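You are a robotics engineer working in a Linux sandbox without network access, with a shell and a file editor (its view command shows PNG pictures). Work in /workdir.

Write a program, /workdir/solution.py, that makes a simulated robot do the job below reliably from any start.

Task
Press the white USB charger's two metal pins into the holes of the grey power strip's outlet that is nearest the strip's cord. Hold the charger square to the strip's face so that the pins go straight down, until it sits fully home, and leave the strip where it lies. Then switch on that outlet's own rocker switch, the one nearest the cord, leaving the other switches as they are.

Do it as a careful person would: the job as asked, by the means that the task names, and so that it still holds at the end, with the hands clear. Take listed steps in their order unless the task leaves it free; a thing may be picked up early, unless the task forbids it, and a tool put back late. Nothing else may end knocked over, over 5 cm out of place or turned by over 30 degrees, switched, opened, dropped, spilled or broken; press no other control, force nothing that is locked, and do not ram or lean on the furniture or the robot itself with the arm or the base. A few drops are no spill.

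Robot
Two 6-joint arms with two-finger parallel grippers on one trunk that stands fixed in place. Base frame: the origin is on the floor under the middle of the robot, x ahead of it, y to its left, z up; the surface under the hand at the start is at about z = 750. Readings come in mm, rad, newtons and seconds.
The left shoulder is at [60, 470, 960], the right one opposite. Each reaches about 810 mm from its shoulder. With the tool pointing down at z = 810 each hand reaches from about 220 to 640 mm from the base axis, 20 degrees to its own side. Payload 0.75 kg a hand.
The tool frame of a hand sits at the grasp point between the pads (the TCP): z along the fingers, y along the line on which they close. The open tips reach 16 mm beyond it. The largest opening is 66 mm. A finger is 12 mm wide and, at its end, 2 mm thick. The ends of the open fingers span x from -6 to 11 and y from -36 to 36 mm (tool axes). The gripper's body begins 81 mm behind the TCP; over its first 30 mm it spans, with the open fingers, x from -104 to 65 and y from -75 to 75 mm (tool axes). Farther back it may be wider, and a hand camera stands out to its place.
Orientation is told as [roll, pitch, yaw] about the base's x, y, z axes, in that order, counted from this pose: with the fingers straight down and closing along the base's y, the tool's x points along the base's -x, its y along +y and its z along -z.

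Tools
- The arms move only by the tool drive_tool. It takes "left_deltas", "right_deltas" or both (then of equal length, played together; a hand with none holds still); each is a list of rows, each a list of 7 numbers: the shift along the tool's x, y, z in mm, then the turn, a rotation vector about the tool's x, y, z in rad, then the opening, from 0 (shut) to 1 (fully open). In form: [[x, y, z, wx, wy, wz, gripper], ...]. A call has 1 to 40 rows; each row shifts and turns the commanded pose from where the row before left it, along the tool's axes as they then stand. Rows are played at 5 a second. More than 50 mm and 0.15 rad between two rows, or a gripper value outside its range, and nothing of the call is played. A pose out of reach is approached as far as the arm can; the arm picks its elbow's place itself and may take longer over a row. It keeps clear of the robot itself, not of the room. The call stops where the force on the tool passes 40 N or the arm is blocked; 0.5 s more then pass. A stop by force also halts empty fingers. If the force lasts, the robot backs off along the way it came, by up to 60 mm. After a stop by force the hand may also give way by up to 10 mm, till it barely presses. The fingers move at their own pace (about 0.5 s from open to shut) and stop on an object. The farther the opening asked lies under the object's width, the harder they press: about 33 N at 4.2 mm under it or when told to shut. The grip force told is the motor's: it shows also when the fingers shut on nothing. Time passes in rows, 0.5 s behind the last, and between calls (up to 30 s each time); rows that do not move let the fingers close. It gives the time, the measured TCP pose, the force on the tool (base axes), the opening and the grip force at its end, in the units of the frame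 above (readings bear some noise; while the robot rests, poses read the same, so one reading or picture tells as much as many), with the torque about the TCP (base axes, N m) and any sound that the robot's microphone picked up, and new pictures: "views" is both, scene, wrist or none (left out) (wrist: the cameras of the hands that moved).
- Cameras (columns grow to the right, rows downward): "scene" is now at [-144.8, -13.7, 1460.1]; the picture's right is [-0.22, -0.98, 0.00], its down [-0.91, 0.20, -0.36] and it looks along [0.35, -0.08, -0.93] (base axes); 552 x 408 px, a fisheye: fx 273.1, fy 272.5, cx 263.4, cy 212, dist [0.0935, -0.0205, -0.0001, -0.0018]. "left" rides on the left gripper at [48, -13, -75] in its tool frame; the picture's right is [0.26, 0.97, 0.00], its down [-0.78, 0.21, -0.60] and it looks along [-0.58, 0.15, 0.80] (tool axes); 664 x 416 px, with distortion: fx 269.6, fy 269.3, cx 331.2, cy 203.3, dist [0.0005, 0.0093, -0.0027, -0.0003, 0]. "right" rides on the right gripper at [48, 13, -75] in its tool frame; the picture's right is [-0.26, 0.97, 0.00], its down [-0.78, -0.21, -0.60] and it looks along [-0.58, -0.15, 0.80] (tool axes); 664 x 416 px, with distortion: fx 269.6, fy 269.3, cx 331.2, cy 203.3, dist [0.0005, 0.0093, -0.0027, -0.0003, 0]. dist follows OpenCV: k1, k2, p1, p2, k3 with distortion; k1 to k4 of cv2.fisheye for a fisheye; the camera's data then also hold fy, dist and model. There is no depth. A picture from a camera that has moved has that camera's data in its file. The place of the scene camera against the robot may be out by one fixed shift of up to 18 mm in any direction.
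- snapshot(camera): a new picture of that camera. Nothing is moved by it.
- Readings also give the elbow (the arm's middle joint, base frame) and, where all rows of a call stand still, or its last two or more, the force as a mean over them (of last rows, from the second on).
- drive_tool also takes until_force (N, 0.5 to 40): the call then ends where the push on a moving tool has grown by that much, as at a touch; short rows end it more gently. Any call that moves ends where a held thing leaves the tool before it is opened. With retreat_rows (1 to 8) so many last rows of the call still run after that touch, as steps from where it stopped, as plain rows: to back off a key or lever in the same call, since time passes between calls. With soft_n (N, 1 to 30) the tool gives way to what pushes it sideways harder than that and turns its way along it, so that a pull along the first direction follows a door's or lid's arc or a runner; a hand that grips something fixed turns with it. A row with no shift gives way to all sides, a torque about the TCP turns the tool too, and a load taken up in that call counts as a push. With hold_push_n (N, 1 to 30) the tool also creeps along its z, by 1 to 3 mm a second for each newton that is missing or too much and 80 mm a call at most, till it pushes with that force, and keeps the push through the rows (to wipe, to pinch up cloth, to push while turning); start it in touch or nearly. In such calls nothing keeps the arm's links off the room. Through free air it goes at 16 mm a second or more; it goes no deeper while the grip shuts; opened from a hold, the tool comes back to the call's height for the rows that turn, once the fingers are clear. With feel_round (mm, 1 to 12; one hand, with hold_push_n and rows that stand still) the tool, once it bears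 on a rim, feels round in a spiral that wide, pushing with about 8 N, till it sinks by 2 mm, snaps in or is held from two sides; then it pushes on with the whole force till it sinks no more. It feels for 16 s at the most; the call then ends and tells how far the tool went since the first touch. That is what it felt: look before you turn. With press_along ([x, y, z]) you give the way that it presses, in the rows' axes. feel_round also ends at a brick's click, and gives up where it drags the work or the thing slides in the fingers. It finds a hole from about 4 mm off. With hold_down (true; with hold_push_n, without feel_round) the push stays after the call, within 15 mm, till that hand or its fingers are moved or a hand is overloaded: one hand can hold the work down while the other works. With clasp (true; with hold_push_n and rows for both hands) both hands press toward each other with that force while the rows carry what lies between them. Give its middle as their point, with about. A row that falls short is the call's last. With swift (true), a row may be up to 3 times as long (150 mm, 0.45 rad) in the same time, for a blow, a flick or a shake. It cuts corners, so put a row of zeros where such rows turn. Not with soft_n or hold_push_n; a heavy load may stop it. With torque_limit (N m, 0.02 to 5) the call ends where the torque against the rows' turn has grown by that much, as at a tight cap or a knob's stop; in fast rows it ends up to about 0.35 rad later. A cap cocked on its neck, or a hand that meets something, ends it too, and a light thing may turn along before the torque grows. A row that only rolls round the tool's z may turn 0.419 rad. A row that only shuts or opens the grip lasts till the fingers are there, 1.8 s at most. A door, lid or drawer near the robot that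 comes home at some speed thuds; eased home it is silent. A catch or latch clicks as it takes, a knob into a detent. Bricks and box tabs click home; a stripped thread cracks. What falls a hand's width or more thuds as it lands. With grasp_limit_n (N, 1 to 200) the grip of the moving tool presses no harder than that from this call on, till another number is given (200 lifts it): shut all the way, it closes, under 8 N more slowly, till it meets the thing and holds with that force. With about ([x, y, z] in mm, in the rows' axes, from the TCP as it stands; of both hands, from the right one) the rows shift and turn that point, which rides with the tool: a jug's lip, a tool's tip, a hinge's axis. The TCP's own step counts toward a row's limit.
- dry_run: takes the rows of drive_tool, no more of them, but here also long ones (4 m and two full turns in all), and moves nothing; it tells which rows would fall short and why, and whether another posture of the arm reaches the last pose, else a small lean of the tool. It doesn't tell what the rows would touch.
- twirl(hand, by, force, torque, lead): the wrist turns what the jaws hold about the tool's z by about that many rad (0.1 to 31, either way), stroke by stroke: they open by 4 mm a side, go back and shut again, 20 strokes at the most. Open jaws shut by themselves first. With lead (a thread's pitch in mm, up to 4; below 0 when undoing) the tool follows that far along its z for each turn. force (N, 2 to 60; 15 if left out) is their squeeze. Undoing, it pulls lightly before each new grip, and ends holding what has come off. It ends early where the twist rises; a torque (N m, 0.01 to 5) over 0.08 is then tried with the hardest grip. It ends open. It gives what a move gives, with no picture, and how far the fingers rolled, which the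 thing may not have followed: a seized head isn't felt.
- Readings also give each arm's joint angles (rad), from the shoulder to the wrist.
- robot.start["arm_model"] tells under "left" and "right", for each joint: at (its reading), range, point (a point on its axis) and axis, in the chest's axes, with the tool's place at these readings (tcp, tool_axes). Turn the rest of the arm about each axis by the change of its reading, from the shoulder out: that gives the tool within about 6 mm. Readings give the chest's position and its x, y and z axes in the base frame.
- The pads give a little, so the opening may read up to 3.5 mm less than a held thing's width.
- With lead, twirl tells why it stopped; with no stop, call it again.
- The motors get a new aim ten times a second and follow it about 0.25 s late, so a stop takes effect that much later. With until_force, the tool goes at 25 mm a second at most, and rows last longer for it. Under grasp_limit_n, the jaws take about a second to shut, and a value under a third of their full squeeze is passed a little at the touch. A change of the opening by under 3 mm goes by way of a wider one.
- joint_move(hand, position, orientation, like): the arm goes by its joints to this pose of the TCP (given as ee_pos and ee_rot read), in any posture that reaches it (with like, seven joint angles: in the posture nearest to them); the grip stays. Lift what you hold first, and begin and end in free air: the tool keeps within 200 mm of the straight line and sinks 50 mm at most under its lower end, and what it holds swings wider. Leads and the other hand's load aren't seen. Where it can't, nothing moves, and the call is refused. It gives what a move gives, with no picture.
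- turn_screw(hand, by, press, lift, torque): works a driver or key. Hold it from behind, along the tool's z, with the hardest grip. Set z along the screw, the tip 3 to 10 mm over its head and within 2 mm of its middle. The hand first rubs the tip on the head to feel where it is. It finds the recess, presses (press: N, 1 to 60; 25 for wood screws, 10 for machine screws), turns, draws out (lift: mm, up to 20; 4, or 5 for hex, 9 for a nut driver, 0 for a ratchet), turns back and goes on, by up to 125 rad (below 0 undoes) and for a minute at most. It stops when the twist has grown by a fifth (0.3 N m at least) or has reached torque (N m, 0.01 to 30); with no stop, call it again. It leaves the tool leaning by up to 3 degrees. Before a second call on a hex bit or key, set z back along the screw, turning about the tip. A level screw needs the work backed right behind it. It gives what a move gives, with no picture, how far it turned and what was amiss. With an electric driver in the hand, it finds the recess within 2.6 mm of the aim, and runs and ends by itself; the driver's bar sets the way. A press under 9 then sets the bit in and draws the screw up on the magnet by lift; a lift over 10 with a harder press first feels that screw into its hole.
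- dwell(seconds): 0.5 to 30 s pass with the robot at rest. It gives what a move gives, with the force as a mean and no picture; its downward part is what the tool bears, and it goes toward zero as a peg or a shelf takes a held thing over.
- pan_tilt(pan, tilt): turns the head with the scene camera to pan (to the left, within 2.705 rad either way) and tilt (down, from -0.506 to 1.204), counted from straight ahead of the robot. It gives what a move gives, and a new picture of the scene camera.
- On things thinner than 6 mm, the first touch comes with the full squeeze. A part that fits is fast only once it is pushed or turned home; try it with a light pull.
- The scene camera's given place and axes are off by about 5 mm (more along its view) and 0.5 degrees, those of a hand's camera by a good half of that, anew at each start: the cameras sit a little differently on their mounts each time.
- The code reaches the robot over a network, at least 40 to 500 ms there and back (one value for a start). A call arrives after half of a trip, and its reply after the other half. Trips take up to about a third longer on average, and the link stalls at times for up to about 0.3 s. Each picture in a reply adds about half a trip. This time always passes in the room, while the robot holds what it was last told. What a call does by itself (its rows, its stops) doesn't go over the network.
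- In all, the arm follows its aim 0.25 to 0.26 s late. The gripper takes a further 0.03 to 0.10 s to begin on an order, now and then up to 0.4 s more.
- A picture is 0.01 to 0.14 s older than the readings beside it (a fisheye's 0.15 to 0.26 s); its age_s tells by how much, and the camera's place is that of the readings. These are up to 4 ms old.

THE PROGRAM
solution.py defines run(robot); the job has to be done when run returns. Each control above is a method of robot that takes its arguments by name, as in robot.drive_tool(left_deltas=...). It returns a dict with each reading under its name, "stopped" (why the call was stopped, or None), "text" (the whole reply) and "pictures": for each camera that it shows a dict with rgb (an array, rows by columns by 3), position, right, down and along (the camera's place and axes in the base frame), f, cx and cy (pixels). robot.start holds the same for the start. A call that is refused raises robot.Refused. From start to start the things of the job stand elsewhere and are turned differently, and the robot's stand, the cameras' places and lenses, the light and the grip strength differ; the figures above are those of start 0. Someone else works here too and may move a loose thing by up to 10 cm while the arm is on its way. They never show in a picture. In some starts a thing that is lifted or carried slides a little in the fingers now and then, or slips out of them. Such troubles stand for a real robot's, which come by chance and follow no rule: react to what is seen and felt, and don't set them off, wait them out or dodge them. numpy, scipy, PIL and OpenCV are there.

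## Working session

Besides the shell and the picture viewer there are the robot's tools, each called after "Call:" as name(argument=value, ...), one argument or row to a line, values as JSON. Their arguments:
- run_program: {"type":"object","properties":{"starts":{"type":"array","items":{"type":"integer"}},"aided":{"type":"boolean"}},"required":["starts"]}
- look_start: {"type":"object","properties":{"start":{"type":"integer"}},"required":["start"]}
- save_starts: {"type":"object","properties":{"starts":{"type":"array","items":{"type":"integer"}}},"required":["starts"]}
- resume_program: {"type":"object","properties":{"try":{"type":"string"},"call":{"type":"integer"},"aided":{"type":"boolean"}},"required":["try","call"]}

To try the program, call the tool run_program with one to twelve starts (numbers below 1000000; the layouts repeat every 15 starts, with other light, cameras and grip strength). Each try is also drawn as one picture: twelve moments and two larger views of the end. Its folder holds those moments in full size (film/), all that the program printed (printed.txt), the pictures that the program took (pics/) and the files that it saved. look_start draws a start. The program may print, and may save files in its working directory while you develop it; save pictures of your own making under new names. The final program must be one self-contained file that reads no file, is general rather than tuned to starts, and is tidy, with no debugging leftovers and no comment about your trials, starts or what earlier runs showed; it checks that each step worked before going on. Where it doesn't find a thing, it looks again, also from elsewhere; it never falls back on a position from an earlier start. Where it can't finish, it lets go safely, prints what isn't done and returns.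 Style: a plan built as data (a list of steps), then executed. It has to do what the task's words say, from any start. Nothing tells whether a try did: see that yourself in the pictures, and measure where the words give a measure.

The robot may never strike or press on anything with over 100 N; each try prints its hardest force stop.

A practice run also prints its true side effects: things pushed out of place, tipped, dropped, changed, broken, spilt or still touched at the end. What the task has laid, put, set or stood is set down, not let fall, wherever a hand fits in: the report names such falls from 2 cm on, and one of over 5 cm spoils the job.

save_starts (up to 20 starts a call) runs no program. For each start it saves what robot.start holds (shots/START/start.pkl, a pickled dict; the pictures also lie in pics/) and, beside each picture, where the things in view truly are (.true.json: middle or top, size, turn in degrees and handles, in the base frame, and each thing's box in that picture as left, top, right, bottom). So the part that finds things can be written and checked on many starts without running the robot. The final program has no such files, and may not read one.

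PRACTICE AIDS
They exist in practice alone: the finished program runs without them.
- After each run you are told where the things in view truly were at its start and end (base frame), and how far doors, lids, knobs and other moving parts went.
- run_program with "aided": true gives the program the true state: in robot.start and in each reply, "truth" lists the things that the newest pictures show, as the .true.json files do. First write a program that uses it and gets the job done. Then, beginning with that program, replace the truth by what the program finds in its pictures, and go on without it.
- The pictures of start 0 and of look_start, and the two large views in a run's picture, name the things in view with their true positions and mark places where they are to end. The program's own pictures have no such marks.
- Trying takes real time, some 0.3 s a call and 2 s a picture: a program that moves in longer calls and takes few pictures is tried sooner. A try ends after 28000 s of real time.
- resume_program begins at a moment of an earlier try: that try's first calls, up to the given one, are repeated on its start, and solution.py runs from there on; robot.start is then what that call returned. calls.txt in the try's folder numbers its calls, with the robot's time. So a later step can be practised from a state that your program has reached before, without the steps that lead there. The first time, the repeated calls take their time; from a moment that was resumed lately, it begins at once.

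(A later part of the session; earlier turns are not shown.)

```bash
cd /workdir; cat src/f_job.py
```

```text
# ---------------------------------------------------------------- the job

SEARCH_PLACES = [np.array([x, y, TABLE_Z + 20.0]) for x in (420, 560, 290) for y in (0, -170, 170)]
FIRM_DEPTH = 5.0  # with its pins this deep in the outlet, the charger stands by itself


def spread_out(views, count, first):
    """So many of these joint vectors, as unlike each other as can be, in a short order."""
    chosen = [views[norm(views - first).argmin()]]
    while len(chosen) < count:
        unlike = norm((views[:, None] - chosen) * (3, 3, 3, 1, 2, 0.7)).min(axis=1)
        chosen.append(views[unlike.argmax()])
    tour = [chosen.pop(0)]
    while chosen:
        tour.append(chosen.pop(norm(np.array(chosen) - tour[-1]).argmin()))
    return tour


def square_round(place, half):
    return place + box_corners(((-half, -half, 0), (half, half, 0)))


class Job:
    """The steps of the plan, and what they have found out so far."""

    def __init__(self, robot):
        self.robot, self.room = robot, Room()
        self.arms = [Arm(robot, name) for name in ("left", "right")]
        self.arms_out = list(self.arms)
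        self.calibrated = False
        self.charger = None  # pose in which it last rested
        self.grip = None  # pose of the held charger in the tool frame
        self.move = self.seat = None
        self.outlet = None  # the strip's pose as the plugging hand sees it
        self.failed_holds, self.misses = [], 0

    @property
    def face(self):
        return self.room.table + STRIP_HEIGHT

    @property
    def home(self):
        """Where the charger is steered to; after a miss, a little to either side."""
        return self.outlet @ SEATS[self.seat] @ shift((0, 1.5, -1.5)[self.misses % 3] * Y)

    def depth(self, charger):
        """How deep the pins of a charger at this pose are in the outlet's holes."""
        tips = carry(inv(self.room.strip) @ charger, PIN_TIPS)
        return -tips[:, 2].max() if norm(tips[:, :2].mean(axis=0)) < 4 else 0

    def plugged_in(self):
        return self.grip is None and self.depth(self.charger) > 1

    def is_calibrated(self):
        return self.calibrated

    # clearing the view

    def free_hand(self):
        """Leaves a held charger in the outlet if its pins are well in, else lays it back."""
        arm, hold, _ = self.move
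        arm.ease()
        if self.holding() and self.depth(arm.tool @ self.grip) < FIRM_DEPTH:
            arm.rise(20)
            self.lay_down(plan_return(arm, self.room, hold, self.charger))
        else:
            self.release()

    def park(self, but=None):
        if self.grip is not None:
            self.free_hand()
        for arm in self.arms_out:
            if arm is not but:
                rest = shift((300, -450 * arm.sign, 1035)) @ facing(-Z, Y)
                if arm.tool[2, 3] < self.face + 40:
                    arm.rise(LIFT)
                arm.travel(self.room, arm.postures(rest)[0])
                arm.follow([arm.joints])
        if but and but not in self.arms_out:
            but.drive(np.zeros((1, 6)))
            but.aim = but.joints
        self.arms_out = [but] if but else []

    def set_down_here(self):
        if self.grip is not None:
            arm = self.move.arm
            arm.press(shift((self.room.table - arm.tool[2, 3]) * Z) @ arm.tool, np.zeros(3), 1.5)
            arm.ease()
            self.release()

    def give_up(self):
        """Lets go safely and draws the hands back, as far as that can be done."""
        for action in (self.park, self.set_down_here, self.park):
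            with suppress(Trouble, self.robot.Refused):
                action()

    # looking

    def scene(self):
        self.park()
        data = self.robot.pan_tilt(pan=0, tilt=1.0)["pictures"]["scene"]
        return Picture(data, camera_place(data))

    def pictures_of(self, points, elevations, distances, good=None):
        """Hand camera pictures of these points, from unlike places, by the nearer arm first.

        `good` tells which of several camera positions will do.
        """
        arms = sorted(self.arms, key=lambda arm: norm(arm.shoulder - points.mean(axis=0)))
        taken = 0
        for farther, arm in product((0, 70), arms):
            views = arm.views(self.room, points, elevations, np.add(distances, farther))
            if good:
                views = views[good(carry(arm.tool_at(views), arm.mount[:3, 3]))]
            if len(views) and taken < 4:
                self.park(but=arm)
                arm.set_gap(FULL_GAP)
                for joints in spread_out(views, 2, np.median(views, axis=0)):
                    arm.travel(self.room, joints)
                    taken += 1
                    yield arm.look()

    def find_strip(self):
        scene, before = self.scene(), self.room.strip
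        self.room.strip = None
        self.room.map_clutter(scene)
        places = spot_strips(scene, self.face - STRIP_HEIGHT / 2)[:2]
        places += [] if before is None else [carry(before, HOLES.mean(axis=0))]
        for place in places + SEARCH_PLACES:
            for picture in self.pictures_of(square_round(place, 40), (60, 75), (260, 300)):
                sighting = sight_strip(picture, self.face, before)
                if sighting is not None:
                    strip = picture.place @ sighting.pose
                    unmoved = before is not None and apart(before, strip)[0] < 15
                    dbg("strip", sighting.holes.sum(), strip[:3, 3], unmoved, quiet=True)  # DEV
                    if sighting.holes.sum() >= (9 if unmoved else 13 if self.seat is None else 12):
                        self.note_strip(strip)
                        return
        raise Trouble("the strip was not found")

    def note_strip(self, strip):
        self.room.strip = flat_pose(*strip[:2, 3], self.face, heading_of(strip))

    def calibrate_arms(self):
        records, holes = [], carry(self.room.strip, HOLES)
        for arm in self.arms_out + [arm for arm in self.arms if arm not in self.arms_out]:
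            views = arm.views(self.room, holes, (40, 55, 70), (180, 225, 280))
            if len(views):
                self.park(but=arm)
                arm.set_gap(FULL_GAP)
                for joints in spread_out(views, 6, arm.joints):
                    arm.travel(self.room, joints)
                    sighting = sight_strip(arm.look(), self.face, self.room.strip)
                    if sighting is not None and sighting.holes.sum() >= 11:
                        records.append((arm, arm.joints, sighting))
        if len(records) < 5:
            raise Trouble("the strip was seen too seldom")
        strip, misfit = calibrate(self.arms, records, self.room.strip)
        dbg("calibrated", len(records), "misfit", misfit, "strip", strip[:3, 3], heading_of(strip) / DEG)  # DEV
        for arm in self.arms: dbg(arm.name, arm.offsets / DEG, pack(inv(arm.given_mount) @ arm.mount) / (1, 1, 1, DEG, DEG, DEG), quiet=True)  # DEV
        if misfit > 6:
            for arm in self.arms:
                arm.offsets, arm.mount = np.zeros(6), arm.given_mount
            raise Trouble("the views of the strip do not agree")
        self.room.strip, self.room.table = strip, strip[2, 3] - STRIP_HEIGHT
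        self.calibrated = True

    def find_charger(self):
        scene = self.scene()
        scene.place = shift(-scene_error(scene, self.room.strip)) @ scene.place
        self.room.map_clutter(scene)
        spots = spot_chargers(scene, self.room.table + 19)
        places = spots[:3]
        if self.charger is not None:
            places.insert(0 if self.plugged_in() else 1, carry(self.charger, BODY_MIDDLE))
        for place in places + SEARCH_PLACES:
            for picture in self.pictures_of(square_round(place, 22), (65, 78), (170, 210)):
                charger = self.charger_in(picture, place)
                if charger is not None:
                    dbg("charger", carry(charger, BODY_MIDDLE), "up", charger[2, :3], "pins", -charger[:3, 2], "scene", place)  # DEV
                    self.charger = self.room.charger = charger
                    errors = [spot - carry(charger, BODY_MIDDLE) for spot in spots]
                    if errors and norm(errors).min() < 30:
                        scene.place = shift(-min(errors, key=norm)) @ scene.place
                    self.room.map_clutter(scene, charger)
                    return
        raise Trouble("the charger was not found")

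    def charger_in(self, picture, place):
        if norm((place - self.room.strip[:3, 3])[:2]) < 60:
            match = sight_plugged(picture, inv(picture.place) @ self.room.strip, 2.0)
            dbg("plugged?", match.body, self.depth(picture.place @ match.pose), show=(picture, match.pose))  # DEV
            if match.body > 0.8 and self.depth(picture.place @ match.pose) > 1:
                return picture.place @ match.pose
        return sight_charger(picture, place, (self.room.table, self.face))

    # carrying

    def follow_charger(self, arm):
        """Checks from near by that the charger still lies there, and refines its pose."""
        picture, up = arm.look(), self.charger[2, :3]
        guess = inv(picture.place) @ self.charger
        match = refit_charger(picture, guess, up, resting_slack(up, 0.02, 2.0))
        dbg("near look", match.body, match.pins, pack(inv(guess) @ match.pose) / (1, 1, 1, DEG, DEG, DEG), show=(picture, match.pose))  # DEV
        distance, angle = apart(guess @ shift(BODY_MIDDLE), match.pose @ shift(BODY_MIDDLE))
        if match.body < 0.62 or distance > 12 or angle > 12 * DEG:
            raise Trouble("the charger no longer lies where it was")
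        self.charger = picture.place @ match.pose

    def holding(self):
        return self.move.arm.opening == 0 and self.move.arm.gap > 2 * BODY_HALF[0] - 7

    def sight_grip(self):
        """A picture, and the match for the charger in the fingers (told in the tool frame)."""
        arm = self.move.arm
        picture = arm.look()
        if not self.holding():
            raise Trouble("the charger is not between the fingers")
        guess, closing = inv(arm.mount) @ self.grip, np.round(self.move.hold.tool[:3, 1])
        match = refit_charger(picture, guess, closing, (6, 6, 6, 0.2, 0.1, 0.1), held=True)
        dbg("grip", arm.gap, match.body, match.pins, pack(self.move.hold.tool @ arm.mount @ match.pose) / (1, 1, 1, DEG, DEG, DEG), show=(picture, match.pose))  # DEV
        return picture, match._replace(pose=arm.mount @ match.pose)

    def check_grip(self):
        """Notes how the charger sits in the fingers now; gives the picture."""
        picture, match = self.sight_grip()
        if match.body < 0.62:
            raise Trouble("the charger can't be made out in the fingers")
        self.grip = match.pose
        return picture

    def take(self):
        arm, hold, _ = self.move
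        self.failed_holds.append(hold)
        self.park(but=arm)
        arm.set_gap(hold.gap)
        self.room.charger = self.charger
        arm.hover(self.room, self.charger @ hold.tool, hold.gap, LIFT)
        for height in (LIFT, 20):
            arm.glide(shift(height * Z) @ self.charger @ hold.tool, within=2)
            self.follow_charger(arm)
        arm.glide(self.charger @ hold.tool, within=1.5)
        self.grip, self.room.charger = inv(arm.tool) @ self.charger, None
        arm.set_gap(0)
        if not self.holding():
            raise Trouble("the fingers have missed the charger")
        arm.rise(25)
        self.check_grip()

    def bring_over(self, charger, rise):
        """Carries the charger to so far above this pose."""
        arm, hold, _ = self.move
        arm.hover(self.room, charger @ hold.tool, arm.gap, rise, carry(self.grip, CHARGER_POINTS[::10]))

    def release(self):
        arm, hold, _ = self.move
        self.charger = arm.tool @ self.grip
        self.room.charger, self.grip = self.charger if self.holding() else None, None
        arm.set_gap(hold.gap)
        arm.rise(LIFT)

    def lay_down(self, place):
        arm, hold, _ = self.move
        self.bring_over(place, 30)
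        with suppress(Trouble):
            self.check_grip()
        if self.holding():
            tool = place @ hold.tool
            spare = carry(tool @ self.grip, CHARGER_POINTS)[:, 2].min() - self.room.table
            arm.glide(shift((7 - spare) * Z) @ tool, within=3, tries=3)
            arm.press(shift((-2 - spare) * Z) @ tool, np.zeros(3), 1.5)
            arm.ease()
        self.release()

    def lay_handy(self):
        for _ in range(5):
            self.move = plan_move(self.arms, self.room.bare(), self.charger, self.failed_holds)
            dbg("move", self.move.arm.name, (self.charger @ self.move.hold.tool)[:3, 2], self.move.hold.gap, self.move.hold.drawback, None if self.move.place is None else (carry(self.move.place, BODY_MIDDLE), -self.move.place[:3, 2]))  # DEV
            if self.move.place is None:
                return
            self.take()
            self.lay_down(self.move.place)
            self.find_charger()
        raise Trouble("the charger does not come to lie handy")

    # plugging in

    def check_slide(self):
        """Checks that the camera can still see pins and holes, and the arm reach the outlet."""
        arm, hold, _ = self.move
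        distance, angle = apart(hold.tool, inv(self.grip))
        if distance > 4 or angle > 4 * DEG:
            eye = carry(inv(self.grip), arm.mount[:3, 3])
            dbg("slid", distance, angle / DEG, eye, seat_efforts(arm, self.room, inv(self.grip)))  # DEV
            if not 15 < eye[2] < 62 or seat_efforts(arm, self.room, inv(self.grip))[self.seat] == np.inf:
                raise Trouble("the charger has slid too far in the fingers")

    def bring_to_outlet(self):
        arm, hold, _ = self.move
        self.seat, self.outlet = seat_efforts(arm, self.room, hold.tool).argmin(), self.room.strip
        self.check_slide()
        self.bring_over(self.room.strip @ SEATS[self.seat], PIN_LENGTH + HOVER)

    def sight_outlet(self, anew=False):
        """Looks at pins and holes, and notes where the outlet is."""
        picture = self.check_grip()
        self.check_slide()
        picture.mask_charger(inv(self.move.arm.mount) @ self.grip)
        sighting = track_strip(picture, self.room.strip)
        if sighting is None:
            raise Trouble("the strip is not seen where it was")
        if anew:
            other = sight_strip(picture, self.face)
            if not sighting.holes[:3].any() or other and other.holes.sum() > sighting.holes.sum() + 1:
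                raise Trouble("the outlet is not seen where it was")
        strip = picture.place @ sighting.pose
        dbg("outlet", sighting.holes.sum(), pack(inv(self.room.strip) @ strip) / (1, 1, 1, DEG, DEG, DEG), show=(picture, inv(self.move.arm.mount) @ self.grip, sighting.pose))  # DEV
        if sighting.holes[:2].all() or apart(self.outlet, strip)[0] > 1.5:
            self.outlet = strip
            self.note_strip(strip)
        dbg("   tips", self.tips().mean(axis=0), pack(inv(self.home) @ self.move.arm.tool @ self.grip)[3:] / DEG)  # DEV

    def tips(self):
        """Where each pin's tip is, counted from the mouth of its hole."""
        return carry(inv(self.home) @ self.move.arm.tool @ self.grip, PIN_TIPS) - PIN_TIPS * (1, 1, 0)

    def tool_for(self, height):
        """The tool's pose that holds the charger square and this far above its home."""
        return self.home @ shift(height * Z) @ inv(self.grip)

    def steer_pins(self):
        arm = self.move.arm
        self.sight_outlet()
        arm.glide(self.tool_for(PIN_LENGTH + 11), within=1.5)
        self.sight_outlet(anew=True)
        for allowed in (0.9, 1.3, 1.8, 2.5):
            for height in (7, 5):
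                if self.tips()[:, 2].min() > height + 1:
                    arm.glide(self.tool_for(PIN_LENGTH + height), within=0.7, tries=1)
            arm.glide(self.tool_for(PIN_LENGTH + 3), within=0.7)
            if self.tips()[:, 2].min() < 0:
                arm.rise(8)
            self.sight_outlet()
            if norm(self.tips()[:, :2]).max() < allowed and self.tips()[:, 2].max() < 5 + 1.5 * allowed:
                return
        raise Trouble("the pins do not come to stand over the holes")

    def push(self, least, most):
        """Presses the held charger straight down; gives the depth that its pins have reached."""
        self.move.arm.press(self.tool_for(-1), self.grip[:3, 3], most, least)
        _, match = self.sight_grip()
        if match.body > 0.7:  # once the pins are hidden, only a slide along them is sure
            slide = carry(inv(self.grip) @ match.pose, BODY_MIDDLE) - BODY_MIDDLE
            self.grip = match.pose if match.pins > 0.8 else self.grip @ shift(slide * Z)
        dbg("   depth", self.tips().mean(axis=0))  # DEV
        return -self.tips()[:, 2].max()

    def set_pins(self):
        if self.push(0, 6) < 2:
            self.misses += 1
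            self.move.arm.ease()
            self.move.arm.rise(20)
            raise Trouble("the pins did not find the holes")

    def press_in(self):
        depth = self.push(6, 14)
        if depth < PIN_LENGTH - 0.7:
            depth = self.push(16, 19)
        self.move.arm.ease()
        if depth < FIRM_DEPTH:
            raise Trouble("the pins do not go into the outlet")
        self.release()

    # pressing with the fingertips

    def inspect(self):
        """Looks from the rockers' side; gives the charger's height over home and the lamp's state."""
        def good(eyes):
            eyes = carry(inv(strip), eyes)
            return (eyes[:, 1] < -70) & (eyes[:, 2] < 1.6 * norm(eyes[:, :2]))

        strip = self.room.strip
        points = carry(strip, np.vstack([HOLES, LAMPS, box_corners(((-16, -26, 40), (16, 26, 40)))]))
        for picture in self.pictures_of(points, (35, 45, 55), (170, 200, 240, 280), good):
            sighting = track_strip(picture, strip)
            if sighting is not None and sighting.holes.sum() >= 9:
                match = sight_plugged(picture, sighting.pose, 0.3)
                sitting = inv(sighting.pose) @ match.pose
                lit = lamp_lit(picture, picture.place @ sighting.pose)
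                dbg("inspect", sighting.holes.sum(), pack(inv(strip) @ picture.place @ sighting.pose) / (1, 1, 1, DEG, DEG, DEG), match.body, sitting[:3, 3], lit, show=(picture, match.pose, sighting.pose))  # DEV
                if match.body > 0.7 and lit is not None:
                    self.note_strip(picture.place @ sighting.pose)
                    self.charger = self.room.charger = self.room.strip @ sitting
                    return sitting[2, 3], lit
        raise Trouble("the charger is not seen in the outlet")

    def poke(self, spot, normal, force, steepest):
        """Presses with the shut fingertips on a spot of a face, both told in the strip frame."""
        strip = self.room.strip
        arm, tool, point = plan_poke(self.arms, self.room, carry(strip, spot), strip[:3, :3] @ normal,
                                     steepest)
        self.park(but=arm)
        arm.set_gap(0)
        arm.hover(self.room, shift(9 * Z) @ tool, 0.0, LIFT)
        arm.glide(shift(25 * Z) @ tool, within=2)
        picture = arm.look()
        match = refit_charger(picture, inv(picture.place) @ self.charger, Z,
                              (3, 3, 0.5, 0.01, 0.01, 0.02), with_pins=False)
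        moved = (picture.place @ match.pose - self.charger)[:3, 3] * (1, 1, 0)
        dbg("before poke", match.body, moved, show=(picture, match.pose, inv(picture.place) @ strip))  # DEV
        if match.body < 0.55 or norm(moved) > 5:
            raise Trouble("the strip is no longer where it was")
        tool = shift(moved) @ tool
        arm.glide(shift(7 * Z) @ tool, within=1)
        arm.press(shift(-1 * Z) @ tool, point, force)
        dbg("poked", carry(inv(strip) @ arm.tool, point))  # DEV
        arm.ease()
        arm.rise(LIFT)

    def seat_fully(self):
        for allowed, force in ((1.2, 16), (1.8, 22), (2.4, None)):
            if self.inspect()[0] < allowed:
                return
            if force:
                back = carry(inv(self.room.strip) @ self.charger, (0, -3, 2 * BODY_HALF[2]))
                self.poke(back * (1, 1, 0) + 2 * BODY_HALF[2] * Z, Z, force, 30)
        raise Trouble("the charger does not go fully home")

    def switch_on(self):
        for force in (6, 10, 15):
            self.poke(ROCKER_END, spin(Y, ROCKER_TILT)[:3, 2], force, 50)
            if self.inspect()[1]:
                return
        raise Trouble("the outlet's lamp stays dark")


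# ---------------------------------------------------------------- the plan

Step = namedtuple("Step", "name action needless back_to", defaults=[None, "find the strip"])

PLAN = [
    Step("find the strip", Job.find_strip),
    Step("calibrate the arms", Job.calibrate_arms, Job.is_calibrated),
    Step("find the charger", Job.find_charger),
    Step("lay the charger handy", Job.lay_handy, Job.plugged_in),
    Step("take the charger", Job.take, Job.plugged_in),
    Step("bring it to the outlet", Job.bring_to_outlet, Job.plugged_in),
    Step("steer the pins over the holes", Job.steer_pins, Job.plugged_in),
    Step("set the pins into the holes", Job.set_pins, Job.plugged_in, "steer the pins over the holes"),
    Step("press the charger in", Job.press_in, Job.plugged_in),
    Step("see that it sits fully home", Job.seat_fully),
    Step("switch the outlet on", Job.switch_on),
    Step("withdraw the hands", Job.park, back_to="withdraw the hands"),
]
MOST_TROUBLES = 14


def run(robot):
    job = Job(robot)
    names, at, troubles = [step.name for step in PLAN], 0, 0
    job, at = resumed(job, robot, names)  # DEV
    while at < len(PLAN):
        step = PLAN[at]
        if checkpoint(job, step.name): return  # DEV
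        try:
            if not (step.needless and step.needless(job)):
                step.action(job)
            at += 1
        except (Trouble, robot.Refused) as trouble:
            print(f"{step.name}: {trouble}")
            dbg("TROUBLE", trouble, quiet=True)  # DEV
            troubles += 1
            if troubles == MOST_TROUBLES:
                job.give_up()
                print("Not done:", "; ".join(names[at:]))
                return
            at = names.index(step.back_to)
```

```bash
cd /workdir; cat src/b_vision.py
```

```text
# ---------------------------------------------------------------- pictures

def camera_place(data):
    axes = np.column_stack([data["right"], data["down"], data["along"]])
    return pose(Rotation.from_matrix(axes).as_matrix(), data["position"])


def disc(size):
    return cv2.getStructuringElement(cv2.MORPH_ELLIPSE, (size, size))


def sample(image, pixels):
    return map_coordinates(image, [pixels[..., 1], pixels[..., 0]], order=1, mode="nearest")


class Picture:
    """A picture, its camera, and colour maps told against the table's colour.

    `warm` (log red/blue) is raised on the charger and much more on its pins; `pink` (log
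    red/green) is lowered on the strip. Neither is changed much by shadows.
    """

    DARK = 42

    def __init__(self, data, place, tone=None):
        self.data, self.place = data, place
        self.rgb = np.asarray(data["rgb"], np.float32)
        self.focal = np.array([data["f"], data.get("fy", data["f"])])
        self.centre = np.array([data["cx"], data["cy"]])
        soft = cv2.GaussianBlur(self.rgb, (0, 0), 0.8) + 4
        self.light = soft.mean(axis=2)
        warm, pink = np.log(soft[..., 0] / soft[..., 2]), np.log(soft[..., 0] / soft[..., 1])
        self.tone = self._table_tone(warm, pink) if tone is None else tone
        self.warm, self.pink = warm - self.tone[0], pink - self.tone[1]
        self.hidden = np.zeros(self.light.shape)

    def _table_tone(self, warm, pink):
        (x0, y0), (x1, y1) = WORK_AREA
        grid = np.array(list(product(range(x0 + 40, x1, 8), range(y0, y1, 8), [TABLE_Z])))
        pixels = self.see(grid)
        pixels = pixels[self.shows(pixels)]
        pixels = pixels[sample(self.light, pixels) > 1.3 * self.DARK]
        if len(pixels) < 100:
            raise Trouble("too little of the table is in view")
        return np.median(sample(warm, pixels)), np.median(sample(pink, pixels))

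    def project(self, points):
        """Pixels of points given in the camera's frame."""
        x, y = np.moveaxis(points[..., :2] / np.maximum(points[..., 2:], 1.0), -1, 0)
        k, r2 = self.data.get("dist", np.zeros(5)), x * x + y * y
        if self.data.get("model") == "fisheye":
            radius = np.sqrt(r2) + 1e-9
            angle = np.arctan(radius)
            scale = angle * np.polyval([*k[3::-1], 1], angle ** 2) / radius
            bent = x * scale, y * scale
        else:
            scale = 1 + r2 * (k[0] + r2 * (k[1] + r2 * k[4]))
            bent = (x * scale + 2 * k[2] * x * y + k[3] * (r2 + 2 * x * x),
                    y * scale + 2 * k[3] * x * y + k[2] * (r2 + 2 * y * y))
        return np.clip(np.stack(bent, axis=-1), -8, 8) * self.focal + self.centre

    def see(self, points):
        """Pixels of points given in the base frame."""
        return self.project(carry(inv(self.place), points))

    def shows(self, pixels, border=3):
        size = np.array(self.light.shape[::-1])
        return np.all((pixels >= border) & (pixels < size - border), axis=-1)

    def on_level(self, pixels, z):
        """Where the rays through these pixels meet the level z."""
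        rays = np.concatenate([(pixels - self.centre) / self.focal, np.ones((len(pixels), 1))], 1)
        for _ in range(8):
            rays[:, :2] += (pixels - self.project(rays)) / self.focal
        rays = rays @ self.place[:3, :3].T
        eye = self.place[:3, 3]
        return eye + rays * (z - eye[2]) / np.minimum(rays[:, 2:], -0.02)

    def cover(self, pixels):
        """Mask of the convex hull of these pixels."""
        mask = np.zeros(self.light.shape, np.uint8)
        cv2.fillConvexPoly(mask, cv2.convexHull(np.round(pixels * 8).astype(np.int32)), 1, shift=3)
        return mask

    def mask_fingers(self, mount, gap):
        """Marks the dark pixels that lie where the fingers stand at this opening."""
        hull = hand_points(gap)
        for side in (-1, 1):
            finger = carry(inv(mount), hull[(hull[:, 2] > -60) & (side * hull[:, 1] > 0)])
            core = self.cover(self.project(finger[finger[:, 2] > 5]))
            self.hidden[self.light < self.DARK * (cv2.dilate(core, disc(21)) + 0.5 * core)] = 1

    def mask_charger(self, charger):
        """Marks the pixels of a charger at this pose in the camera's frame."""
        for part in PARTS:
            self.hidden[self.cover(self.project(carry(charger, part))) > 0] = 1


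def blobs(mask):
    """The pixels of each connected part of a mask."""
    count, labels = cv2.connectedComponents(mask.astype(np.uint8))
    rows, columns = np.nonzero(labels)
    pixels, owner = np.column_stack([columns, rows]), labels[rows, columns]
    return [pixels[owner == k] for k in range(1, count)]


# ---------------------------------------------------------------- finding the strip

Sighting = namedtuple("Sighting", "pose spread holes")


def dark_spots(picture):
    """Centres of the small dark spots that lie on a bright, even ground."""
    ground = cv2.morphologyEx(picture.light, cv2.MORPH_CLOSE, disc(25))
    depth = 1 - picture.light / ground
    _, labels, stats, _ = cv2.connectedComponentsWithStats((depth > 0.3).astype(np.uint8))
    spots = []
    for label, (x, y, width, height, area) in enumerate(stats):
        if not (3 <= area and 0.4 * width * height <= area and max(width, height) < 28
                and picture.shows(np.array([(x, y), (x + width, y + height)])).all()):
            continue
        window = np.s_[y - 3:y + height + 3, x - 3:x + width + 3]
        near = cv2.dilate((labels[window] == label).astype(np.uint8), disc(5))
        around = picture.light[window][cv2.dilate(near, disc(3)) > near]
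        level = np.median(around)
        if (level < 0.6 * picture.DARK or np.percentile(around, 5) < 0.68 * level
                or picture.hidden[window][near > 0].any()):
            continue
        moments = cv2.moments(np.maximum(0.88 - picture.light[window] / level, 0) * near)
        if moments["m00"] > 1:
            spots.append((x - 3 + moments["m10"] / moments["m00"],
                          y - 3 + moments["m01"] / moments["m00"]))
    return np.reshape(spots, (-1, 2))


def strip_guesses(points):
    """Level poses of the strip that lay most holes on these points, the best first."""
    flat, model = points[:, 0] + 1j * points[:, 1], HOLES[:, 0] + 1j * HOLES[:, 1]
    steps = (flat[None] - flat[:, None]) / OUTLET_PITCH
    first, second = np.nonzero(abs(np.log(abs(steps) + 1e-9)) < 0.25)
    scale = np.repeat(steps[first, second], 12)
    origin = np.repeat(flat[first], 12) - scale * np.tile(model[:12], len(first))
    laid = origin[:, None] + scale[:, None] * model
    misses = np.minimum(abs(laid[..., None] - flat).min(axis=2), 7).sum(axis=1)
    guesses = []
    for k in np.argsort(misses):
        if all(abs(laid[k] - other).max() > 15 for other, _ in guesses):
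            guesses.append((laid[k], flat_pose(origin[k].real, origin[k].imag, points[0, 2],
                                               np.angle(scale[k]))))
        if len(guesses) == 8:
            break
    return guesses


def fit_strip(picture, spots, guess, laid, slack=(99, 99, 99, 0.3, 0.3, 0.3), fewest=6):
    """Fits the hole pattern to the spots, beginning with the holes laid at the given pixels."""
    start = inv(picture.place) @ guess
    six = np.zeros(6)
    for reach in (8, 4, 2, 1, 0.5):
        gaps = norm(laid[:, None] - spots)
        nearest = gaps.argmin(axis=1)
        used = (gaps.min(axis=1) < reach) & (gaps.argmin(axis=0)[nearest] == np.arange(len(laid)))
        if used.sum() < fewest or np.ptp(HOLES[used, 1]) == 0:
            return None

        def misses(six):
            seen = picture.project(carry(start @ unpack(six), HOLES[used]))
            return np.concatenate([(seen - spots[nearest[used]]).ravel(), 0.1 * six / slack])

        fit = least_squares(misses, six, loss="soft_l1", f_scale=reach / 3, x_scale="jac")
        six = fit.x
        laid = picture.project(carry(start @ unpack(six), HOLES))
    spread = np.linalg.inv(fit.jac.T @ fit.jac) * 0.1 ** 2
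    return Sighting(start @ unpack(six), spread, used)


def sight_strip(picture, level, expected=None):
    """The strip's pose in the camera's frame, from its holes, or None."""
    spots = dark_spots(picture)
    points = picture.on_level(spots, level)
    near = norm(points - picture.place[:3, 3]) < 600
    spots, points = spots[near], points[near]
    if len(spots) < 6:
        return None
    best, best_score = None, 5.5
    for laid, guess in strip_guesses(points):
        laid = np.column_stack([laid.real, laid.imag, np.full(len(laid), level)])
        sighting = fit_strip(picture, spots, guess, picture.see(laid))
        if sighting is None or (picture.place @ sighting.pose)[2, 2] < np.cos(14 * DEG):
            continue
        pixels = picture.project(carry(sighting.pose, HOLES))
        blank = (~sighting.holes & picture.shows(pixels, 10) & (sample(picture.warm, pixels) < 0.05)
                 & (sample(picture.light, pixels) > 1.5 * picture.DARK))
        score = sighting.holes.sum() - blank.sum()
        if expected is not None and apart(expected, picture.place @ sighting.pose)[0] < 15:
            score += 1.5
        if score > best_score:
            best, best_score = sighting, score
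    return best


def track_strip(picture, expected):
    """The same for a strip that lies within some millimetres of the expected pose."""
    spots = dark_spots(picture)
    if len(spots) < 4:
        return None
    guesses = shift(list(product(range(-7, 8), range(-7, 8), [0]))) @ expected
    laid = picture.see(carry(guesses, HOLES))
    best = np.minimum(norm(laid[:, :, None] - spots).min(axis=2), 4).sum(axis=1).argmin()
    return fit_strip(picture, spots, guesses[best], laid[best], (4, 4, 1.5, 0.01, 0.01, 0.02), 4)


def lamp_lit(picture, strip):
    """Whether the lamp in the outlet's own rocker shines, or None if it is not in view."""
    pixels = picture.see(carry(strip, circle(LAMPS[0], 4.5)))
    if not picture.shows(pixels).all() or sample(picture.hidden, pixels).any():
        return None
    between = LAMPS[:4] * (1, 1, 0) + OUTLET_PITCH / 2 * X
    face = sample(picture.light, picture.see(carry(strip, between))).max()
    dbg("lamp", picture.light[picture.cover(pixels) > 0].max(), face, quiet=True)  # DEV
    return bool(picture.light[picture.cover(pixels) > 0].max() > min(1.55 * face, 235))


# ---------------------------------------------------------------- finding the charger

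Match = namedtuple("Match", "pose body pins")
FINE = (3, 2, 2, 2)  # pixels within which edges are sought, in turn
COARSE = (10, 7, 5, *FINE)


def outline(picture, charger, with_pins):
    """Visible points of the charger's outline, their outward normals, and which are on pins."""
    eye = inv(charger)[:3, 3]
    found = []
    for index, part in enumerate(PARTS if with_pins else PARTS[:1]):
        pixels = picture.project(carry(charger, part))
        hull = cv2.convexHull(pixels.astype(np.float32), returnPoints=False)[:, 0]
        hull = np.append(hull, hull[0])
        sides = np.diff(pixels[hull], axis=0)
        walked = np.concatenate([[0], np.cumsum(norm(sides))])
        steps = np.arange(0, walked[-1], 1.5 if index else 2.5)
        points = np.column_stack([np.interp(steps, walked, axis) for axis in part[hull].T])
        normals = unit(sides[np.searchsorted(walked, steps, "right") - 1][:, ::-1] * (1, -1))
        if index:
            rays = points[:, None] + unit(eye - points)[:, None] * np.arange(0, 50, 2.0)[:, None]
            clear = body_distance(rays).min(axis=1) > 0.8
            points, normals = points[clear], normals[clear]
        found.append((points, normals, np.full(len(points), index > 0)))
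    return [np.concatenate(column) for column in zip(*found)]


def find_edges(picture, pixels, normals, on_pin, reach, held):
    """Offsets along the normals to the charger's edge, which were found, and which could be."""
    offsets = np.arange(-reach - 2.5, reach + 2.6, 0.25)
    lines = pixels[:, None] + normals[:, None] * offsets[:, None]
    lines = lines + np.multiply.outer((-1.2, 0, 1.2), normals[:, None, ::-1] * (1, -1))
    warm, light = (sample(image, lines).mean(axis=0) for image in (picture.warm, picture.light))
    lit = np.clip(light / picture.DARK * 2.5 - 1.7, 0, 1)
    inside = np.where(on_pin[:, None], np.clip((warm - 0.17) / 0.3, 0, 1),
                      np.clip(warm / 0.09, 0, 1) * lit)
    drop = -4 * gaussian_filter1d(inside, 3.5, axis=1, order=1)
    drop[:, abs(offsets) > reach] = 0
    best = drop.argmax(axis=1)
    found = drop.max(axis=1) > 0.08
    if reach in FINE:
        colour = np.stack([sample(picture.rgb[..., c], lines).mean(axis=0) for c in range(3)], -1)
        slope = 4 * gaussian_filter1d(colour, 2.5, axis=1, order=1)
        strength = norm(slope) + 3 * abs(slope[..., 0] - slope[..., 2])
        strength[:, abs(offsets) > reach] = 0
        peak = strength.argmax(axis=1)
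        sharp = ~on_pin & (strength.max(axis=1) > 7) & (abs(offsets[peak]) < reach)
        best, found = np.where(sharp, peak, best), found | sharp
        found &= ~on_pin | (light.min(axis=1) > picture.DARK / 2)  # on black, pins look too large
    open_view = picture.shows(pixels, 4) & (on_pin | (warm.max(axis=1) < 0.35))
    if not held:
        open_view &= sample(picture.hidden, lines[1]).max(axis=1) < 0.5
    return offsets[best], found & open_view, open_view


def fit_charger(picture, guess, slack, held=False, with_pins=True, reaches=COARSE):
    """Draws the charger's outline onto the picture's edges; poses are in the camera's frame.

    `slack` tells how far the guess may be off along and about the charger's axes. The match tells
    which share of the body's outline, and how many points of the pins', lie on an edge.
    """
    middle = shift(BODY_MIDDLE)
    charger, firmness = guess, np.diag(1 / np.asarray(slack, float) ** 2)
    for reach in reaches:
        if carry(charger, BODY_MIDDLE)[2] < 45 or not picture.shows(
                picture.project(carry(charger, BODY_MIDDLE))):
            return Match(guess, 0, 0)
        points, normals, on_pin = outline(picture, charger, with_pins)
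        pixels = picture.project(carry(charger, points))
        offsets, found, open_view = find_edges(picture, pixels, normals, on_pin, reach, held)
        edges = pixels + normals * offsets[:, None]
        for _ in range(4):
            seen = carry(charger, points)
            misses = np.sum((edges - picture.project(seen)) * normals, axis=1)
            pull = np.column_stack([normals, -np.sum(normals * seen[:, :2], axis=1) / seen[:, 2]])
            pull = pull * picture.focal[0] / seen[:, 2:] @ charger[:3, :3]
            slopes = np.hstack([pull, np.cross(points - BODY_MIDDLE, pull)])
            weights = found * (1 + on_pin) / (1 + (misses / (0.3 * reach)) ** 2) / reach
            strayed = pack(inv(guess @ middle) @ charger @ middle)
            step = np.linalg.solve(slopes.T * weights @ slopes + firmness,
                                   slopes.T @ (weights * misses) - firmness @ strayed)
            charger = charger @ middle @ unpack(step) @ inv(middle)
    hit = found & (abs(misses) < 1.1)
    body = hit[~on_pin].sum() / max(open_view[~on_pin].sum(), 0.6 * (~on_pin).sum())
    return Match(charger, body, hit[on_pin].sum() / max(open_view[on_pin].sum(), 8))


def merit(match):
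    return match.body + 0.5 * match.pins


def slid_poses(picture, guess, axis, with_pins, span):
    """The likeliest poses to which the charger may have slid, across this axis and round it."""
    maps = np.log(picture.light + 15), picture.warm * (picture.light > picture.DARK)
    slopes = np.array([np.gradient(cv2.GaussianBlur(image, (0, 0), 1.5))[::-1] for image in maps])
    steps = np.array(list(product(np.arange(-span, span + 1, 1.5), repeat=2)))
    steps = steps @ (guess @ facing(axis, np.roll(axis, 1) + 0.1))[:3, :2].T
    found, best = [], []
    for angle in np.arange(-3 * span, 3 * span + 1, 4) * DEG:
        turned = guess @ shift(BODY_MIDDLE) @ spin(axis, angle) @ shift(-BODY_MIDDLE)
        points, normals, on_pin = outline(picture, turned, with_pins)
        poses = shift(steps) @ turned
        pixels = np.round(picture.project(carry(poses, points))).astype(int)
        x, y = np.moveaxis(np.clip(pixels, 0, np.array(picture.light.shape[::-1]) - 1), -1, 0)
        light, warm = np.einsum("mdsp,pd->msp", slopes[..., y, x], normals) / 0.03
        scores = np.where(on_pin, np.clip(-warm / 3, 0, 1), np.minimum(np.hypot(light, warm), 1))
        found.append(poses[scores.mean(axis=1).argmax()])
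        best.append(scores.mean(axis=1).max())
    peaks = np.array(best) == maximum_filter1d(best, 3)
    return [found[k] for k in {*np.argsort(best)[-3:], *np.argsort(best * peaks)[-span // 4:]}]


def refit_charger(picture, guess, axis, slack, held=False, with_pins=True):
    """Fits the charger where it was, or else where it may have slid to."""
    match = fit_charger(picture, guess, slack, held, with_pins, FINE)
    if match.body > 0.85 and (match.pins > 0.6 or not with_pins):
        return match
    slid = slid_poses(picture, guess, axis, with_pins, 24 if held else 12)
    return max(match, *(fit_charger(picture, other, slack, held, with_pins, FINE) for other in slid),
               key=merit)


def colour_score(picture, charger):
    """How well the colours inside the charger's outline bear out this pose (camera's frame)."""
    body, *pins = (picture.project(carry(charger, part[::5])) for part in PARTS)
    body = picture.cover(body) > 0
    pins = (picture.cover(pins[0]) | picture.cover(pins[1])) > 0
    if inv(charger)[2, 3] > 0:
        pins &= ~body
    score = 0.0
    for mask, level, weight in ((body & ~pins, 0.05, 1), (pins, 0.25, 5)):
        warm = picture.warm[mask][picture.light[mask] > picture.DARK]
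        score += weight * np.clip(warm / level - 1, -1, 1).sum()
    return score


def resting_slack(up, tilt, height):
    upright = abs(up) > 0.7
    return np.concatenate([np.where(upright, height, 20), np.where(upright, 0.5, tilt)])


def sight_plugged(picture, strip, play):
    """Best match for the charger standing in the outlet, at any depth and either way round."""
    slack = (play, play, 5, 0.02, 0.02, 0.01)
    return max((fit_charger(picture, strip @ seat @ shift(height * Z), slack, with_pins=False,
                            reaches=FINE)
                for seat, height in product(SEATS, np.arange(0, PIN_LENGTH, 2))), key=merit)


def sight_charger(picture, near, supports):
    """Pose of the charger that lies on one of the supporting levels near that place, or None."""
    mask = (picture.warm > 0.06) & (picture.light > picture.DARK)
    found = []
    for blob in blobs(cv2.morphologyEx(mask.astype(np.uint8), cv2.MORPH_OPEN, disc(9))):
        pixel = blob.mean(axis=0)[None]
        middle = picture.on_level(pixel, supports[0] + 19)[0]
        area = len(blob) * (carry(inv(picture.place), middle)[2] / picture.focal[0]) ** 2
        if 700 < area < 5000 and norm(middle[:2] - near[:2]) < 130:
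            found.append((norm(middle[:2] - near[:2]), pixel))
    for _, pixel in sorted(found, key=lambda item: item[0])[:3]:
        tried = []
        for level, up in product(supports, (*UPS, PROPPED)):
            middle = picture.on_level(pixel, level + middle_height(up))[0]
            guesses = inv(picture.place) @ resting(up, middle, np.arange(0, 360, 12) * DEG)
            scores = [colour_score(picture, guess) for guess in guesses]
            tried += [(fit_charger(picture, guesses[k], resting_slack(up, 0.02, 1.0)), up)
                      for k in np.argsort(scores)[-3:]]
        tried = sorted(tried, key=lambda item: -merit(item[0]))[:5]
        matches = [refit_charger(picture, match.pose, up, resting_slack(up, 0.02, 1.0))
                   for match, up in tried]
        if max(map(merit, matches)) < 1.0:
            matches += [fit_charger(picture, match.pose, (20, 20, 20, 0.5, 0.5, 0.5))
                        for match in matches]
        best = max(matches, key=merit)
        if best.body > 0.6:
            other = best.pose @ shift(BODY_MIDDLE) @ SEATS[1] @ shift(-BODY_MIDDLE)
            up = (picture.place @ other)[2, :3]
            best = max(best, refit_charger(picture, other, up, resting_slack(up, 0.02, 1.0)), key=merit)
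            matches.append(best)  # DEV
        dbg("   sighted", np.array([(m.body, m.pins) for m in matches]).ravel(), show=(picture, best.pose), quiet=True)  # DEV
        if best.body > 0.6 and best.pins > 0.4:
            return picture.place @ best.pose
    return None
```

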